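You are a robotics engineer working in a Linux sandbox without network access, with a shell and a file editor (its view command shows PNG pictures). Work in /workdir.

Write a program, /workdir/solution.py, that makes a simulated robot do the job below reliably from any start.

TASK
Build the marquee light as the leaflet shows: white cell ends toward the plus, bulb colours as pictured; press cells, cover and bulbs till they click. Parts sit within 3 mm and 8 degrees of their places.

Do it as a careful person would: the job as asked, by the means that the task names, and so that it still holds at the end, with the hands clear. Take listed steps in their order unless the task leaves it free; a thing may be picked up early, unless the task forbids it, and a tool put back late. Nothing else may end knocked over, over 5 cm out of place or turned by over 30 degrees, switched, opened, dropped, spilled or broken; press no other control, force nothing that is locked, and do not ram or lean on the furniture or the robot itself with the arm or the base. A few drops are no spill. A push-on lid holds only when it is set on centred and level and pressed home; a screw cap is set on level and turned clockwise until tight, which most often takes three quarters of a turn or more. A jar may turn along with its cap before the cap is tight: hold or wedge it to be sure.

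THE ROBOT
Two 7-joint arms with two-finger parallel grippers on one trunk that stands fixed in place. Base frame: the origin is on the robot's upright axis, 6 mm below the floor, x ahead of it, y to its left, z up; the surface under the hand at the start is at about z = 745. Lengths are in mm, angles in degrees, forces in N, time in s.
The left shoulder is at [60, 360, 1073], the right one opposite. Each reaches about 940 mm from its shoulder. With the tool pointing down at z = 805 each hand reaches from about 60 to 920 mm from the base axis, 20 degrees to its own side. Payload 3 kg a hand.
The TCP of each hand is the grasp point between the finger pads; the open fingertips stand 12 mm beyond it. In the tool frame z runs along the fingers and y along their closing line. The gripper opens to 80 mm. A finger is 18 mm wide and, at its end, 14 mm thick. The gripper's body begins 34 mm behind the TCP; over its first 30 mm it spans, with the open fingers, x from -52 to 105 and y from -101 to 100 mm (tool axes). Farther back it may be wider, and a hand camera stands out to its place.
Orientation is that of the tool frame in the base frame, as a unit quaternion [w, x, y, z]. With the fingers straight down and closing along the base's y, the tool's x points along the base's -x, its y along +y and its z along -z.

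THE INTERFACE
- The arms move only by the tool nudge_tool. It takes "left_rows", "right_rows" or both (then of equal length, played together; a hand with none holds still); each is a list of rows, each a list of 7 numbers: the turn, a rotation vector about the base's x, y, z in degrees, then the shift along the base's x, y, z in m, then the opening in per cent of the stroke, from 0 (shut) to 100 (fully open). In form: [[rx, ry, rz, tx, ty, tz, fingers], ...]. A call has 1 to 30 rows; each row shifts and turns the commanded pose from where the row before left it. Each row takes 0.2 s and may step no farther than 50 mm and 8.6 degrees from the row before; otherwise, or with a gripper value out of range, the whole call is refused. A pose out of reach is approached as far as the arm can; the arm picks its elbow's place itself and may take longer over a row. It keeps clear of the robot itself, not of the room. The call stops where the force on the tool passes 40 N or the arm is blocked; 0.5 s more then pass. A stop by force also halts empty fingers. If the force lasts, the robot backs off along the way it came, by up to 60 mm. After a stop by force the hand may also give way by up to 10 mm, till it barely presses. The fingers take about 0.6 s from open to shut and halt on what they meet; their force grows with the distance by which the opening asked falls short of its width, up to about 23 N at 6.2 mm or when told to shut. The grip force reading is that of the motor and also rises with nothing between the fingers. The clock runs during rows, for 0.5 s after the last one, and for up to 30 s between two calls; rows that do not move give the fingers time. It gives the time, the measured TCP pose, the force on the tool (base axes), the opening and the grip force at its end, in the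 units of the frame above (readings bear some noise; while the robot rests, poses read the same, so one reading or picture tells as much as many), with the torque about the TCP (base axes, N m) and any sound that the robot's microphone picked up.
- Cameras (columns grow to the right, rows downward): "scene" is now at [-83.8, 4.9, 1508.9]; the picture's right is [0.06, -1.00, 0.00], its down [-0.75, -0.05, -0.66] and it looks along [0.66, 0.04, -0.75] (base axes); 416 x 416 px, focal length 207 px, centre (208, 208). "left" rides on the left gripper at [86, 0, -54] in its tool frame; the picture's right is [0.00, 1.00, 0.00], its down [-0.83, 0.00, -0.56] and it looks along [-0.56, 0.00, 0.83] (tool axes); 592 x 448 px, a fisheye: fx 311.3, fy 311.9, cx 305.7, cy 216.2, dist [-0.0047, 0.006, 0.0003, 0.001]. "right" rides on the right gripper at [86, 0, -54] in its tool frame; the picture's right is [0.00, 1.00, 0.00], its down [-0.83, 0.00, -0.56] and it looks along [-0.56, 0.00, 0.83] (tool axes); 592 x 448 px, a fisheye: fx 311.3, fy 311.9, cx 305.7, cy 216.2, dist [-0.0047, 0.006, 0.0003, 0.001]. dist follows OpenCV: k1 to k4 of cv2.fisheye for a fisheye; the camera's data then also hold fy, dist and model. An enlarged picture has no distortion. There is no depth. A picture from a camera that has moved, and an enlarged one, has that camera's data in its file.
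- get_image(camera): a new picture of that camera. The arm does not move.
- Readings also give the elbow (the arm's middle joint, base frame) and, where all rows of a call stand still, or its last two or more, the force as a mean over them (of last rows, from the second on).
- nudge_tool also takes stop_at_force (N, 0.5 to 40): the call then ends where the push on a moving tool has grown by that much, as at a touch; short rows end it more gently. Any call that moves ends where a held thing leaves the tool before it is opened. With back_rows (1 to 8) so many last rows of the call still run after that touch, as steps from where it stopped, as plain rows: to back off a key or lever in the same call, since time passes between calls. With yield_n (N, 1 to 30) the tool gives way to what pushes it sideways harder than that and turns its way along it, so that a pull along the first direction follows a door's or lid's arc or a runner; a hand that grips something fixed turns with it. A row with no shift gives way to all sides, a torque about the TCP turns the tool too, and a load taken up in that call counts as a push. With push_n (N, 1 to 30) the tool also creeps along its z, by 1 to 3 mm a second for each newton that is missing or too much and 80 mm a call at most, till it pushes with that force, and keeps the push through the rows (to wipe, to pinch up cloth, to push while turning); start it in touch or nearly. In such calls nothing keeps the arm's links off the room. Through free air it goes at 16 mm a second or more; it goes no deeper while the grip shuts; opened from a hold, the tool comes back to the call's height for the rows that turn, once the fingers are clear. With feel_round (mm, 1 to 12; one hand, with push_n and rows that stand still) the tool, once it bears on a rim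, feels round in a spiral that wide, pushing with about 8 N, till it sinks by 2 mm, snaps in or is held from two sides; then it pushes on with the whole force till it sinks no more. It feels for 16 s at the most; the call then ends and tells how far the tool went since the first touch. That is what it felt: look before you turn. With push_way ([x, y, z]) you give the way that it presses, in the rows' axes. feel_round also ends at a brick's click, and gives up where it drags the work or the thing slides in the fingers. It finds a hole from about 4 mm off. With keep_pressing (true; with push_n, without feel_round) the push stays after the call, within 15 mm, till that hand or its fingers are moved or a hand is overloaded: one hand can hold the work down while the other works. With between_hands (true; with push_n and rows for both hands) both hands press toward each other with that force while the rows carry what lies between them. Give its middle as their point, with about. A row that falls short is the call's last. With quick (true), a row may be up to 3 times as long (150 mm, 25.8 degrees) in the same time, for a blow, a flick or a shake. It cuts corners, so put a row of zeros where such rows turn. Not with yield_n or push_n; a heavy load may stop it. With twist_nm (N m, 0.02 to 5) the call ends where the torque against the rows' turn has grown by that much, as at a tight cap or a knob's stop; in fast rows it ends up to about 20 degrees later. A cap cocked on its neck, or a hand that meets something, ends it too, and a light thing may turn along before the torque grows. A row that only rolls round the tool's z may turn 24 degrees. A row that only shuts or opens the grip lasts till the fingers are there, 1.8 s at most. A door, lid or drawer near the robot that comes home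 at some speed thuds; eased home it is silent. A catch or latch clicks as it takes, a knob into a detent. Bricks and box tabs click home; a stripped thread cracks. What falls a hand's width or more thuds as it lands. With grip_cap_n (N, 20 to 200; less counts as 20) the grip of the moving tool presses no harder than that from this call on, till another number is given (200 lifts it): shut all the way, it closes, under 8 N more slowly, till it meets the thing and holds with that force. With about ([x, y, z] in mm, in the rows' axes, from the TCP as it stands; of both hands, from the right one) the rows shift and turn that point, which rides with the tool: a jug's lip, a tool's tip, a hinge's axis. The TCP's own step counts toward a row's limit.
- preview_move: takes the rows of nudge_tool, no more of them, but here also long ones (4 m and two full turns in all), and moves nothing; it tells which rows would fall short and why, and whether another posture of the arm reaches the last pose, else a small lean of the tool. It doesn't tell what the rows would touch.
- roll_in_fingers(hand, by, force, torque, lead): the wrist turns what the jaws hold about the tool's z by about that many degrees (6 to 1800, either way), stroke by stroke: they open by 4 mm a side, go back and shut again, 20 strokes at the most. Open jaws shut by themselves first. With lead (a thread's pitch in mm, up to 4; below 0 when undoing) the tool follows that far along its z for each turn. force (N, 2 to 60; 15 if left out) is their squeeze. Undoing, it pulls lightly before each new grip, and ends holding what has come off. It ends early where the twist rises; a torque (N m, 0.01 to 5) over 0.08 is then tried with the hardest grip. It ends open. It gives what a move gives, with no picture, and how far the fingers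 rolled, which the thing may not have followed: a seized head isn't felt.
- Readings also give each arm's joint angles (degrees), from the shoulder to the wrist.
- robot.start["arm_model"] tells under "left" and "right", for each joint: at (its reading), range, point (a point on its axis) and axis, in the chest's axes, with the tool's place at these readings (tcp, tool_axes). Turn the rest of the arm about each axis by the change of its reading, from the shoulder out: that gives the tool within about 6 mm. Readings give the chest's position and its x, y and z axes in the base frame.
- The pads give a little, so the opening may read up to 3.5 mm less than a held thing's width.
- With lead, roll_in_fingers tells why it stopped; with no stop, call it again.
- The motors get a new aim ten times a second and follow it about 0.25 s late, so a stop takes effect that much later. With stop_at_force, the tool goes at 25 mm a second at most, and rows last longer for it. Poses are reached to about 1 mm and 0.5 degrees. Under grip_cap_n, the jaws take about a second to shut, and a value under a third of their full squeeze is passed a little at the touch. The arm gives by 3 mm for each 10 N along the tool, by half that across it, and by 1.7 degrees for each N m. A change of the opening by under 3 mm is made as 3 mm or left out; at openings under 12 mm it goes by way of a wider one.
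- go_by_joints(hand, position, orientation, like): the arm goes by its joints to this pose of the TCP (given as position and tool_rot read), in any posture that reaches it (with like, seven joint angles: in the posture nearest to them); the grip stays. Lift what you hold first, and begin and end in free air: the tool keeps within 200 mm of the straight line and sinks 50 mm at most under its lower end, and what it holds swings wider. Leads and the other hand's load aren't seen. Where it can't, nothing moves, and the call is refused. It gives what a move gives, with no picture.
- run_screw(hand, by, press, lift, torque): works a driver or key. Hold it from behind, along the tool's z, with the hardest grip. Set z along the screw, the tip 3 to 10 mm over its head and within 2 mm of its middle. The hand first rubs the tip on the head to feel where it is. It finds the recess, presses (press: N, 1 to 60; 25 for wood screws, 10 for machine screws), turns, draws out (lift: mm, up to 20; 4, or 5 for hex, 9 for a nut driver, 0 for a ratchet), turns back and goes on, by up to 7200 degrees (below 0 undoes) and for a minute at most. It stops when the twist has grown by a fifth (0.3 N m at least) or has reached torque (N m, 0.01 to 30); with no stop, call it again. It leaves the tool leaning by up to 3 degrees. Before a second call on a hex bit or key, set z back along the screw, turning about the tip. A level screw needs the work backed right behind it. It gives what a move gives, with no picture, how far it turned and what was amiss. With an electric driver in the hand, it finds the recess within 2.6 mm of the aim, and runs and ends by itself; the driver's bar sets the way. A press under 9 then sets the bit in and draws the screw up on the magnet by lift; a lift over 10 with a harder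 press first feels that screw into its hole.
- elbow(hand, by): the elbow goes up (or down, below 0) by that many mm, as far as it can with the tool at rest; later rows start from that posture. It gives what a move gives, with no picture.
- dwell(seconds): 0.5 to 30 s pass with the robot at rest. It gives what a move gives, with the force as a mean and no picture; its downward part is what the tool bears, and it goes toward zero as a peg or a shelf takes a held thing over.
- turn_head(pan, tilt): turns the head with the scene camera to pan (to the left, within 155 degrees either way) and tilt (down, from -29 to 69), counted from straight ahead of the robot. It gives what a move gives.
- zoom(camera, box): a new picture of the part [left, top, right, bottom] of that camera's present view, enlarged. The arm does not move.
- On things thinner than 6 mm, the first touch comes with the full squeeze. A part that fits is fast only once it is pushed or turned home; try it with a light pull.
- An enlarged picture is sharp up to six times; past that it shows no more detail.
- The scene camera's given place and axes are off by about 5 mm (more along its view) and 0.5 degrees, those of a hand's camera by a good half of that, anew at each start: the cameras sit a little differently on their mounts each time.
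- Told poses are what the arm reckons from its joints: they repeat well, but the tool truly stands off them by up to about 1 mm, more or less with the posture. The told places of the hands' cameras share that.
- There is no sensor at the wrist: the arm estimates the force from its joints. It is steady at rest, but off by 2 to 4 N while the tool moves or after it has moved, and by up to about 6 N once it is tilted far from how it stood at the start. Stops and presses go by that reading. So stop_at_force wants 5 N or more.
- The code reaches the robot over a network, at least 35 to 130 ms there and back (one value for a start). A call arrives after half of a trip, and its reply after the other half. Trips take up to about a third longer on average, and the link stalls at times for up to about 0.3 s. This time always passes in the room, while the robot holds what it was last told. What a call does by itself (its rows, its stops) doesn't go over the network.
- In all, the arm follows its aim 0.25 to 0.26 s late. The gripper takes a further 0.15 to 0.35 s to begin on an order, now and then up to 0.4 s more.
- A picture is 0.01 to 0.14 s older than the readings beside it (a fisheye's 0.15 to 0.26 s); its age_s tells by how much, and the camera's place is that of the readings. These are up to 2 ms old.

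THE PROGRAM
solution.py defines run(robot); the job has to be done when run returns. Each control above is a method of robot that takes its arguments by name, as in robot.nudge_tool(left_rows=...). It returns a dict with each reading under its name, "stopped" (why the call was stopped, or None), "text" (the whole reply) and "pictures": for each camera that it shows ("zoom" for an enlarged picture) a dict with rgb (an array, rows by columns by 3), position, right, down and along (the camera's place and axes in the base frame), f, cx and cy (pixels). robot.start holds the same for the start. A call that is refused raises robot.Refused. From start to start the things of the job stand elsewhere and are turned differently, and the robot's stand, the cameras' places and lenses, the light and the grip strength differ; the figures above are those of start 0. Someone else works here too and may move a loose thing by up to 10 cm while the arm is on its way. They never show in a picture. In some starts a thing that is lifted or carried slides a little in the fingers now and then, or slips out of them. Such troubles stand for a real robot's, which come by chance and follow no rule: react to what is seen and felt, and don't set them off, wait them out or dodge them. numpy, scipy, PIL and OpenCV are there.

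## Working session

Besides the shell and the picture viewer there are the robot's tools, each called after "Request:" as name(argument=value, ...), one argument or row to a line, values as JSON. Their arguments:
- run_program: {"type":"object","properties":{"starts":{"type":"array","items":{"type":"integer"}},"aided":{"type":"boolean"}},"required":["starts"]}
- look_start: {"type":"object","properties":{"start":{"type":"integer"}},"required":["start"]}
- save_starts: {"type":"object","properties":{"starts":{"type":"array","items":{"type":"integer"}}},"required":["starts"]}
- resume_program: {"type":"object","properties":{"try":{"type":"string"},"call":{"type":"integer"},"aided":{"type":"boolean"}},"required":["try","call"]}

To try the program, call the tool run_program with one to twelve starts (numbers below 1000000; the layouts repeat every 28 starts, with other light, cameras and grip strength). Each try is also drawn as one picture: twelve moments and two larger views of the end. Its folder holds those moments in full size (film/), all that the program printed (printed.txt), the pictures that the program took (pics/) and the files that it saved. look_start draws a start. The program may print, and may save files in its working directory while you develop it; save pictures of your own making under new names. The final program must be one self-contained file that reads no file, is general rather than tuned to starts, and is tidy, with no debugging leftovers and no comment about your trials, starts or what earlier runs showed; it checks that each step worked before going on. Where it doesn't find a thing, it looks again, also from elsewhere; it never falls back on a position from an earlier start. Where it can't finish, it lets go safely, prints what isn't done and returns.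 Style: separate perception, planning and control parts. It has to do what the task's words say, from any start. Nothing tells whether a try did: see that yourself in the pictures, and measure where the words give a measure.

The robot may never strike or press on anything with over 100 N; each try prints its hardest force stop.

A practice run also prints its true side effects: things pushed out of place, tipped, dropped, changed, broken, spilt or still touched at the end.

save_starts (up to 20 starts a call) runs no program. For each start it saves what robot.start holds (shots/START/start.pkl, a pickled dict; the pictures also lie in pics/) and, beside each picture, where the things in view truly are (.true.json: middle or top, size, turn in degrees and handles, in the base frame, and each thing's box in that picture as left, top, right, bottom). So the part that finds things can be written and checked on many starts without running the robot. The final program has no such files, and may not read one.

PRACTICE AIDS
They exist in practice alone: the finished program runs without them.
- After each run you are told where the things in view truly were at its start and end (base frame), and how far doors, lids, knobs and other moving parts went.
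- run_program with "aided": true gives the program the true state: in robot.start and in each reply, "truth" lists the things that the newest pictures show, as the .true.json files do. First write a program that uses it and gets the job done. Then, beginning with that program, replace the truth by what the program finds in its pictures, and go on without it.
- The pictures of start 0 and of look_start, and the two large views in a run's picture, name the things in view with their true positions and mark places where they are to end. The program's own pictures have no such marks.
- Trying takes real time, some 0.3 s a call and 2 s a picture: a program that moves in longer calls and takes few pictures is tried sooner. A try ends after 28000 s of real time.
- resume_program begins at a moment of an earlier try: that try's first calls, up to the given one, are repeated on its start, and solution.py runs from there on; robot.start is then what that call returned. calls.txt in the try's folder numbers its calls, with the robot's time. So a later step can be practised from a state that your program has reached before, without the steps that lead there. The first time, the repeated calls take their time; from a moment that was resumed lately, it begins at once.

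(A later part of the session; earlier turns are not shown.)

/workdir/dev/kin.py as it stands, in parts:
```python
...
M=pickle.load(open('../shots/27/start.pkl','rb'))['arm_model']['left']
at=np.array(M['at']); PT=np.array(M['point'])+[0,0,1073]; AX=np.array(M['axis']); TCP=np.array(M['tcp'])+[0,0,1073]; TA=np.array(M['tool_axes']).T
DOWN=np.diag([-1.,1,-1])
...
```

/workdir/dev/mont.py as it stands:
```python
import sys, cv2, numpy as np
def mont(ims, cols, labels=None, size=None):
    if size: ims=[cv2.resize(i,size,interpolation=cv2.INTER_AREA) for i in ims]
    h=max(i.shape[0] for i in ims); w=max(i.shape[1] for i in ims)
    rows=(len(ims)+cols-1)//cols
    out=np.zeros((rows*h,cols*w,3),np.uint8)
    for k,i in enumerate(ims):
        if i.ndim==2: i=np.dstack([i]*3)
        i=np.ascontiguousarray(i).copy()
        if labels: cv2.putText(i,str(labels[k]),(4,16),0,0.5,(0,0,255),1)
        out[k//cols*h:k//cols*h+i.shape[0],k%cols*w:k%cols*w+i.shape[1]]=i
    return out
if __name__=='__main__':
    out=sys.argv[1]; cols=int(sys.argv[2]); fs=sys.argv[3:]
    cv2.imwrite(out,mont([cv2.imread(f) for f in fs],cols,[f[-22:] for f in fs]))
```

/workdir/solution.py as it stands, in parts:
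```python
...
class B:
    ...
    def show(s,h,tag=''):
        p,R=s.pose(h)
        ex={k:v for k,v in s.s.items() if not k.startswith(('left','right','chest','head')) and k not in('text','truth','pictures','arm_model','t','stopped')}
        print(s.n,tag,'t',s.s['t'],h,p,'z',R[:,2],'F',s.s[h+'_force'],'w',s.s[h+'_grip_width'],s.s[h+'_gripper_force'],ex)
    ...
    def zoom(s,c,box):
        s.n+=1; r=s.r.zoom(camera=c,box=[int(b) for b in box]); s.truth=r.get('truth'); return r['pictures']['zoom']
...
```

```bash
mkdir -p /workdir/src && cd /workdir/src && cat > a_geometry.py <<'E'
"""Builds the marquee light: two cells, their cover, two numerals and twelve bulbs.

The file has five parts: models (geometry of the kit and of the hand), perception,
planning, control and the job itself.  Lengths are in mm, angles in degrees.
A pose is an array [x, y, z, yaw, pitch]; most functions also take stacks of poses.
"""
from dataclasses import dataclass, field
from functools import lru_cache
from itertools import product

import cv2
import numpy as np
from scipy import ndimage
from scipy.spatial.transform import Rotation

# ======================================================================================
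# Models: geometry
# ======================================================================================

YAW, PITCH = 3, 4
UP = np.array([0., 0., 1., 0., 0.])
FINGERS_DOWN = np.diag([-1., 1., -1.])


def wrap(angle):
    return (angle + 180.) % 360. - 180.


def heading(vector):
    return np.degrees(np.arctan2(vector[..., 1], vector[..., 0]))


def direction(angle):
    return np.stack([np.cos(np.radians(angle)), np.sin(np.radians(angle))], -1)


def length(vector):
    return np.linalg.norm(vector, axis=-1)


def unit(vector):
    return vector / np.maximum(length(vector), 1e-9)[..., None]


def ramp(value, zero, one):
    return np.clip((value - zero) / (one - zero), 0, 1)


def axes(pose):
    """Rotation of a pose: yaw about the upright axis, then pitch (x dips) about its own y."""
    (cy, sy), (cp, sp) = (np.moveaxis(direction(pose[..., k]), -1, 0) for k in (YAW, PITCH))
    rows = [cy * cp, -sy, cy * sp, sy * cp, cy, sy * sp, -sp, 0 * sp, cp]
    return np.stack(rows, -1).reshape(*pose.shape[:-1], 3, 3)


def tool_axes(pose):
    """The fingers point down at pitch 0; a positive pitch lifts the camera's side."""
    return axes(pose) @ FINGERS_DOWN


def to_world(pose, points):
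    return points @ np.swapaxes(axes(pose), -1, -2) + pose[..., None, :3]


def to_local(pose, points):
    return (points - pose[:3]) @ axes(pose)


def carried(pose, old, new):
    """Where `pose` ends when it is fixed to a frame that moves from `old` to `new`."""
    offset = np.einsum('...ij,...kj,...k->...i', axes(new), axes(old), (pose - old)[..., :3])
    return np.concatenate([new[..., :3] + offset, (pose + new - old)[..., 3:]], -1)


def arc(centre, radius, start=0, end=360, count=25):
    return np.asarray(centre) + radius * direction(np.linspace(start, end, count))


def at_height(points, z):
    return np.column_stack([points, np.broadcast_to(z, len(points))])
E
cat > d_kinematics.py <<'E'


# ======================================================================================
# Planning: what an arm can reach
# ======================================================================================

class Kinematics:
    """Predicts the postures that an arm takes on its way, for many paths at once."""

    TURN_LEVER = 300.
    UPRIGHT_JOINTS = np.array([1., 1., 0., 1., 0., 1., 1.])

    def __init__(self, start, side):
        model = start['arm_model'][side]
        chest, chest_axes = np.array(start['chest position']), np.array(start['chest axes'])
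        self.zero = np.array(model['at'])
        self.limits = np.array(model['range'])
        self.pivots = np.array(model['point']) @ chest_axes + chest
        self.hinges = unit(np.array(model['axis']) @ chest_axes)
        self.tcp = np.array(model['tcp']) @ chest_axes + chest
        self.tool = (np.array(model['tool_axes']) @ chest_axes).T
        self.shoulder = self.pivots[0, :2]
        self.sense = np.sign(self.hinges[0, 2])

    def distance(self, pose):
        return length(pose[..., :2] - self.shoulder)

    def azimuth(self, pose):
        return heading(pose[..., :2] - self.shoulder)

    def within(self, pose, near, far):
        """The pose, moved along its line from the shoulder into a range of distances."""
        pose = np.array(pose, float)
        radius = np.clip(self.distance(pose), near, far)
        pose[..., :2] = self.shoulder + radius[..., None] * direction(self.azimuth(pose))
        return pose

    def unwound(self, pose):
        """The same pose, with its yaw counted as the wrist has to turn to it."""
        pose = np.array(pose, float)
        middle = self.azimuth(pose) - self.sense * self.limits[6].mean()
        pose[..., YAW] = middle + wrap(pose[..., YAW] - middle)
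        return pose

    def forward(self, joints):
        turn = np.tile(np.eye(3), (len(joints), 1, 1))
        shift = np.zeros((len(joints), 3))
        pivots, hinges = [], []
        for pivot, hinge, angle in zip(self.pivots, self.hinges, (joints - self.zero).T):
            pivots.append(turn @ pivot + shift)
            hinges.append(turn @ hinge)
            turn = turn @ Rotation.from_rotvec(np.outer(angle, hinge), degrees=True).as_matrix()
            shift = pivots[-1] - turn @ pivot
        return turn @ self.tcp + shift, turn @ self.tool, np.stack(pivots, 1), np.stack(hinges, 1)

    def step(self, joints, poses, free=1.):
        """One least-motion step toward the poses; also gives the error before it."""
        tcp, tool, pivots, hinges = self.forward(joints)
        spin = np.cross(tool, tool_axes(poses), axis=1).sum(2) / 2
        error = np.hstack([poses[:, :3] - tcp, self.TURN_LEVER * spin])
        effect = np.dstack([np.cross(hinges, tcp[:, None] - pivots), self.TURN_LEVER * hinges])
        effect = np.swapaxes(effect, 1, 2) * free
        pull = np.linalg.solve(effect @ np.swapaxes(effect, 1, 2) + 100 * np.eye(6), error[..., None])
        change = np.degrees((effect * pull).sum(1))
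        return joints + np.clip(change, -30, 30), length(error)

    def upright(self, poses):
        """The postures with the elbow on top, for poses with the fingers straight down."""
        joints = np.tile([0., 15., 0., 120., 0., 45., 0.], (len(poses), 1))
        joints[:, 0] = self.sense * self.azimuth(poses)
        joints[:, 6] = self.sense * (self.azimuth(poses) - poses[:, YAW])
        for _ in range(4):
            joints, _ = self.step(joints, poses, self.UPRIGHT_JOINTS)
        return joints

    def follow(self, path):
        """Least joint margin along each path (negative if out of reach), and the last posture."""
        joints = self.upright(path[0])
        margin = self.margin(joints)
        for start, end in zip(path, path[1:]):
            steps = 2 + int(np.abs(end - start)[:, PITCH].max() / 6)
            for share in [*np.linspace(0, 1, steps + 1)[1:], 1, 1]:
                joints, error = self.step(joints, start + share * (end - start))
                margin = np.minimum(margin, self.margin(joints))
            margin[error > 1] = -1
        return margin, joints

    def margin(self, joints):
        return np.minimum(joints - self.limits[:, 0], self.limits[:, 1] - joints).min(1)
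E
cd /workdir && cat > dev/e11.py <<'E'

import pickle,sys
def run(robot):
    sys.stdout=open('log.txt','w'); np.set_printoptions(precision=1,suppress=True,linewidth=150)
    S=[robot.start]; K={h:Kinematics(robot.start,h) for h in('left','right')}; aim={h:np.r_[S[0][h+'_position'],0,0] for h in K}; data=[]; op={h:100 for h in K}
    def go(h,*ps):
        P=[aim[h]]
        for p in ps:
            d=p-P[-1]; n=int(np.ceil(max(length(d[:3])/45,length(d[3:])/8,1))); P+=list(P[-1]+np.outer(np.arange(1,n+1)/n,d))
        P+=[P[-1]]*2
        rows=[[*Rotation.from_matrix(axes(b)@axes(a).T).as_rotvec(degrees=True),*((b-a)[:3]/1000),op[h]] for a,b in zip(P,P[1:])]
        for i in range(0,len(rows),30): S[0]=robot.nudge_tool(**{h+'_rows':np.array(rows[i:i+30]).tolist()})
        aim[h]=P[-1]; e=length(S[0][h+'_position']-aim[h][:3])
        if e>2 or S[0]['stopped']: print('short',h,aim[h],e,S[0]['stopped']); aim[h]=np.r_[S[0][h+'_position'],aim[h][3:]]
    def shot(tag,h,box):
        r=robot.zoom(camera=h,box=[int(b) for b in box]); p=dict(r['pictures']['zoom']); p['rgb']=cv2.imencode('.png',p['rgb'])[1]
        data.append(dict(tag=tag,side=h,pic=p,reading={k:v for k,v in S[0].items() if k.startswith(h)}))
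    pan=S[0]['head pan, tilt'][0]
    park={h:np.r_[K[h].shoulder+420*direction(pan-40*K[h].sense),1000,pan-40*K[h].sense,0] for h in K}
    for h in K: go(h,park[h])
    c=robot.get_image(camera='scene')['pictures']['scene']; im=c['rgb']+8.; a,b=np.log(im[...,0]/im[...,1]),np.log(im[...,2]/im[...,1])
    n,l,st,ce=cv2.connectedComponentsWithStats(((b>.25)&(b>a)&(a>.1)).astype(np.uint8)); u,v=ce[1+st[1:,4].argmax()]
    r=c['along']+c['right']*(u-c['cx'])/c['f']+c['down']*(v-c['cy'])/c['f']; B=c['position']+r*(757-c['position'][2])/r[2]; print(B)
    def vantage(h,t,height,turn=0,far=600):
        eye=K[h].within(np.r_[t[:2],t[2]+height],280,far); yaw=K[h].azimuth(t)+turn
        pose=np.r_[eye,yaw,20.3-np.degrees(np.arctan2((t-eye)[:2]@direction(yaw),height))]
        pose[:3]-=tool_axes(pose)@[86,0,-54]; return pose
    def box(h,t,rad):
        R=tool_axes(aim[h]); d=((t-aim[h][:3])@R-[86,0,-54])@np.array([[0,1,0],[-.826,0,-.5637],[-.5637,0,.826]]).T; c=robot.start['pictures'][h]
        uv=np.array([c['cx'],c['cy']])+c['f']*np.arccos(unit(d)[2])*unit(d[:2]); s=c['f']*np.arctan(rad/length(d)); uv=np.clip(uv,s,[592-s,448-s]); return [*(uv-s),*(uv+s)]
    T=[np.r_[B[:2]+s*direction(pan+90)+f*direction(pan),750] for s,f in ((450,-130),(450,130),(150,130),(150,-130),(-450,-130),(-450,130),(-150,130),(-150,-130))]
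    for h in ('right','left'):
        for t in T:
            if min(K,key=lambda k:K[k].distance(t))==h:
                go(h,vantage(h,t,470)); shot('survey',h,box(h,t,230))
        for turn,height,far in ((0,340,620),(70*K[h].sense,330,560),(-60*K[h].sense,300,560)):
            go(h,vantage(h,B,height,turn,far)); shot('board',h,box(h,B,170))
            if turn==0: shot('fingers',h,[136,108,476,448])
        tr=[t for t in robot.start['truth'] if 'board' not in t['name'] and min(K,key=lambda k:K[k].distance(np.array(t['centre'])))==h]
        tr.sort(key=lambda t:'cell' not in t['name'])
        for t in tr[:4]:
            t=np.array(t['centre']); go(h,vantage(h,t,260,0,680)); shot('look',h,box(h,t,125))
        go(h,park[h]); shot('fingers',h,[136,108,476,448])
    pickle.dump(dict(data=data,truth=robot.start['truth'],start={k:v for k,v in robot.start.items() if k not in('pictures','truth')}),open('data.pkl','wb')); sys.stdout.flush()
E
cat src/a_geometry.py src/d_kinematics.py dev/e11.py > solution.py
```

```text
(no output)
```

Request:
run_program(
  starts=[28,30,32,50],
  aided=true,
)

```text
start 28: the program ran to its end; ended at 67 s after 53 calls; force stops 0; side effects: none; picture: runs/015_start28/film.png
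truly, at the start (base frame, mm): marquee board middle [729.0, 98.0, 758.0], turned -6.0 degrees; gold numeral one middle [646.0, 433.0, 749.0], turned -164.0 degrees; gold numeral five middle [779.0, 312.0, 749.0], turned -12.0 degrees; pink globe bulb middle [840.0, -155.0, 752.0], turned -166.0 degrees; yellow globe bulb middle [787.0, -144.0, 752.0], turned 126.0 degrees; teal globe bulb middle [641.0, -310.0, 752.0], turned 11.0 degrees; pink globe bulb middle [689.0, -349.0, 752.0], turned -104.0 degrees; yellow globe bulb middle [805.0, -220.0, 752.0], turned -22.0 degrees; teal globe bulb middle [539.0, -323.0, 752.0], turned -71.0 degrees; pink globe bulb middle [563.0, -61.0, 752.0], turned -98.0 degrees; yellow globe bulb middle [814.0, -331.0, 752.0], turned 125.0 degrees; teal globe bulb middle [563.0, 127.0, 752.0], turned -22.0 degrees; pink globe bulb middle [465.0, -314.0, 752.0], turned -64.0 degrees; yellow globe bulb middle [524.0, 76.0, 752.0], turned -81.0 degrees; teal globe bulb middle [540.0, -253.0, 752.0], turned -10.0 degrees; light cell middle [423.0, -13.0, 750.0], turned 70.0 degrees
truly, at the end (base frame, mm): marquee board middle [729.0, 98.0, 758.0], turned -6.0 degrees; gold numeral one middle [646.0, 433.0, 749.0], turned -164.0 degrees; gold numeral five middle [779.0, 312.0, 749.0], turned -12.0 degrees; pink globe bulb middle [840.0, -155.0, 752.0], turned -166.0 degrees; yellow globe bulb middle [787.0, -144.0, 752.0], turned 126.0 degrees; teal globe bulb middle [641.0, -310.0, 752.0], turned 11.0 degrees; pink globe bulb middle [689.0, -349.0, 752.0], turned -104.0 degrees; yellow globe bulb middle [805.0, -220.0, 752.0], turned -22.0 degrees; teal globe bulb middle [539.0, -323.0, 752.0], turned -71.0 degrees; pink globe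 bulb middle [563.0, -61.0, 752.0], turned -98.0 degrees; yellow globe bulb middle [814.0, -331.0, 752.0], turned 125.0 degrees; teal globe bulb middle [563.0, 127.0, 752.0], turned -22.0 degrees; pink globe bulb middle [465.0, -314.0, 752.0], turned -64.0 degrees; yellow globe bulb middle [524.0, 76.0, 752.0], turned -81.0 degrees; teal globe bulb middle [540.0, -253.0, 752.0], turned -10.0 degrees; light cell middle [423.0, -13.0, 750.0], turned 70.0 degrees

start 30: the program ran to its end; ended at 72 s after 53 calls; force stops 0; side effects: none; picture: runs/015_start30/film.png
truly, at the start (base frame, mm): marquee board middle [649.0, 193.0, 759.0], turned 87.0 degrees; gold numeral one middle [641.0, 558.0, 750.0], turned -91.0 degrees; gold numeral five middle [568.0, 418.0, 750.0], turned 81.0 degrees; pink globe bulb middle [693.0, -256.0, 753.0], turned 174.0 degrees; yellow globe bulb middle [800.0, 116.0, 753.0], turned 154.0 degrees; teal globe bulb middle [532.0, -151.0, 753.0], turned 100.0 degrees; pink globe bulb middle [636.0, -234.0, 753.0], turned 37.0 degrees; yellow globe bulb middle [913.0, -99.0, 753.0], turned -3.0 degrees; teal globe bulb middle [410.0, -92.0, 753.0], turned 87.0 degrees; pink globe bulb middle [844.0, -193.0, 753.0], turned 28.0 degrees; yellow globe bulb middle [448.0, 35.0, 753.0], turned -158.0 degrees; teal globe bulb middle [466.0, -172.0, 753.0], turned 11.0 degrees; pink globe bulb middle [783.0, -174.0, 753.0], turned 15.0 degrees; yellow globe bulb middle [787.0, 26.0, 753.0], turned 47.0 degrees; teal globe bulb middle [472.0, 101.0, 753.0], turned -138.0 degrees; light cell middle [827.0, -112.0, 751.0], turned -50.0 degrees
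truly, at the end (base frame, mm): marquee board middle [649.0, 193.0, 759.0], turned 87.0 degrees; gold numeral one middle [641.0, 558.0, 750.0], turned -91.0 degrees; gold numeral five middle [568.0, 418.0, 750.0], turned 81.0 degrees; pink globe bulb middle [693.0, -256.0, 753.0], turned 174.0 degrees; yellow globe bulb middle [800.0, 116.0, 753.0], turned 154.0 degrees; teal globe bulb middle [532.0, -151.0, 753.0], turned 100.0 degrees; pink globe bulb middle [636.0, -234.0, 753.0], turned 37.0 degrees; yellow globe bulb middle [913.0, -99.0, 753.0], turned -3.0 degrees; teal globe bulb middle [410.0, -92.0, 753.0], turned 87.0 degrees; pink globe bulb middle [844.0, -193.0, 753.0], turned 28.0 degrees; yellow globe bulb middle [448.0, 35.0, 753.0], turned -158.0 degrees; teal globe bulb middle [466.0, -172.0, 753.0], turned 11.0 degrees; pink globe bulb middle [783.0, -174.0, 753.0], turned 15.0 degrees; yellow globe bulb middle [787.0, 26.0, 753.0], turned 47.0 degrees; teal globe bulb middle [472.0, 101.0, 753.0], turned -138.0 degrees; light cell middle [827.0, -112.0, 751.0], turned -50.0 degrees

start 32: the program ran to its end; ended at 74 s after 53 calls; force stops 0; side effects: none; picture: runs/015_start32/film.png
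truly, at the start (base frame, mm): marquee board middle [596.0, 144.0, 750.0], turned -105.0 degrees; gold numeral one middle [871.0, 397.0, 741.0], turned 170.0 degrees; gold numeral five middle [568.0, 429.0, 741.0], turned -144.0 degrees; pink globe bulb middle [696.0, -62.0, 744.0], turned 101.0 degrees; yellow globe bulb middle [447.0, 235.0, 744.0], turned 34.0 degrees; teal globe bulb middle [346.0, -8.0, 744.0], turned -177.0 degrees; pink globe bulb middle [794.0, -212.0, 744.0], turned 147.0 degrees; yellow globe bulb middle [735.0, 29.0, 744.0], turned 50.0 degrees; teal globe bulb middle [756.0, 148.0, 744.0], turned 156.0 degrees; pink globe bulb middle [434.0, -145.0, 744.0], turned -16.0 degrees; yellow globe bulb middle [687.0, -177.0, 744.0], turned -12.0 degrees; teal globe bulb middle [512.0, -338.0, 744.0], turned -130.0 degrees; pink globe bulb middle [652.0, -297.0, 744.0], turned -1.0 degrees; yellow globe bulb middle [433.0, 150.0, 744.0], turned 38.0 degrees; teal globe bulb middle [383.0, -194.0, 744.0], turned 146.0 degrees; light cell middle [361.0, 54.0, 742.0], turned 77.0 degrees
truly, at the end (base frame, mm): marquee board middle [596.0, 144.0, 750.0], turned -105.0 degrees; gold numeral one middle [871.0, 397.0, 741.0], turned 170.0 degrees; gold numeral five middle [568.0, 429.0, 741.0], turned -144.0 degrees; pink globe bulb middle [696.0, -62.0, 744.0], turned 101.0 degrees; yellow globe bulb middle [447.0, 235.0, 744.0], turned 34.0 degrees; teal globe bulb middle [346.0, -8.0, 744.0], turned -177.0 degrees; pink globe bulb middle [794.0, -212.0, 744.0], turned 147.0 degrees; yellow globe bulb middle [735.0, 29.0, 744.0], turned 50.0 degrees; teal globe bulb middle [756.0, 148.0, 744.0], turned 156.0 degrees; pink globe bulb middle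 [434.0, -145.0, 744.0], turned -16.0 degrees; yellow globe bulb middle [687.0, -177.0, 744.0], turned -12.0 degrees; teal globe bulb middle [512.0, -338.0, 744.0], turned -130.0 degrees; pink globe bulb middle [652.0, -297.0, 744.0], turned -1.0 degrees; yellow globe bulb middle [433.0, 150.0, 744.0], turned 38.0 degrees; teal globe bulb middle [383.0, -194.0, 744.0], turned 146.0 degrees; light cell middle [361.0, 54.0, 742.0], turned 77.0 degrees

start 50: the program ran to its end; ended at 66 s after 49 calls; force stops 0; side effects: none; picture: runs/015_start50/film.png
truly, at the start (base frame, mm): marquee board middle [677.0, -62.0, 761.0], turned 73.0 degrees; gold numeral one middle [928.0, 243.0, 752.0], turned -83.0 degrees; gold numeral five middle [677.0, 229.0, 752.0], turned -28.0 degrees; pink globe bulb middle [415.0, -480.0, 756.0], turned 142.0 degrees; yellow globe bulb middle [737.0, -248.0, 756.0], turned 100.0 degrees; teal globe bulb middle [808.0, -481.0, 756.0], turned 164.0 degrees; pink globe bulb middle [507.0, -97.0, 756.0], turned -17.0 degrees; yellow globe bulb middle [784.0, -395.0, 756.0], turned -63.0 degrees; teal globe bulb middle [811.0, -174.0, 756.0], turned 54.0 degrees; pink globe bulb middle [499.0, -375.0, 756.0], turned 103.0 degrees; yellow globe bulb middle [417.0, -310.0, 756.0], turned -121.0 degrees; teal globe bulb middle [429.0, -246.0, 756.0], turned 178.0 degrees; pink globe bulb middle [802.0, -324.0, 756.0], turned 129.0 degrees; yellow globe bulb middle [739.0, -541.0, 756.0], turned -164.0 degrees; teal globe bulb middle [464.0, -199.0, 756.0], turned 16.0 degrees; light cell middle [831.0, -271.0, 753.0], turned -32.0 degrees
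truly, at the end (base frame, mm): marquee board middle [677.0, -62.0, 761.0], turned 73.0 degrees; gold numeral one middle [928.0, 243.0, 752.0], turned -83.0 degrees; gold numeral five middle [677.0, 229.0, 752.0], turned -28.0 degrees; pink globe bulb middle [415.0, -480.0, 756.0], turned 142.0 degrees; yellow globe bulb middle [737.0, -248.0, 756.0], turned 100.0 degrees; teal globe bulb middle [808.0, -481.0, 756.0], turned 164.0 degrees; pink globe bulb middle [507.0, -97.0, 756.0], turned -17.0 degrees; yellow globe bulb middle [784.0, -395.0, 756.0], turned -63.0 degrees; teal globe bulb middle [811.0, -174.0, 756.0], turned 54.0 degrees; pink globe bulb middle [499.0, -375.0, 756.0], turned 103.0 degrees; yellow globe bulb middle [417.0, -310.0, 756.0], turned -121.0 degrees; teal globe bulb middle [429.0, -246.0, 756.0], turned 178.0 degrees; pink globe bulb middle [802.0, -324.0, 756.0], turned 129.0 degrees; yellow globe bulb middle [739.0, -541.0, 756.0], turned -164.0 degrees; teal globe bulb middle [464.0, -199.0, 756.0], turned 16.0 degrees; light cell middle [831.0, -271.0, 753.0], turned -32.0 degrees
```

```bash
cd /workdir; tail runs/015*/log.txt; python3 dev/mont.py v/a.png 8 runs/015_start28/pics/*zoom.png runs/015_start50/pics/*zoom.png;  python3 -c "
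import cv2;i=cv2.imread('v/a.png');cv2.imwrite('v/a.png',cv2.resize(i,None,fx=.36,fy=.36,interpolation=cv2.INTER_AREA))"; df -h /workdir | tail -1
```

```text
==> runs/015_start28/log.txt <==
[724.9 104.7 757. ]
short right [467.8  29.8 929.5  43.7  20.3] 2.2740012351243832 None

==> runs/015_start30/log.txt <==
[653.3 193.8 757. ]
short right [ 793.3 -122.9  965.7   17.9   -5.6] 2.2804810989152275 None
short left [495.5  -4.8 932.5 -40.   20.3] 2.20803364237744 None

==> runs/015_start32/log.txt <==
[565.  143.6 757. ]
short right [737.9 -42.4 929.1  25.1  15.4] 4.069994312781705 None
short left [505.9 216.  923.5 -17.9  20.3] 2.1229076186037155 None

==> runs/015_start50/log.txt <==
[676.1 -53.9 757. ]
short right [ 793.8 -238.6  937.     9.4   18.9] 15.850750948680247 None
/dev/vda        252G  1.9G   80G   3% /
```

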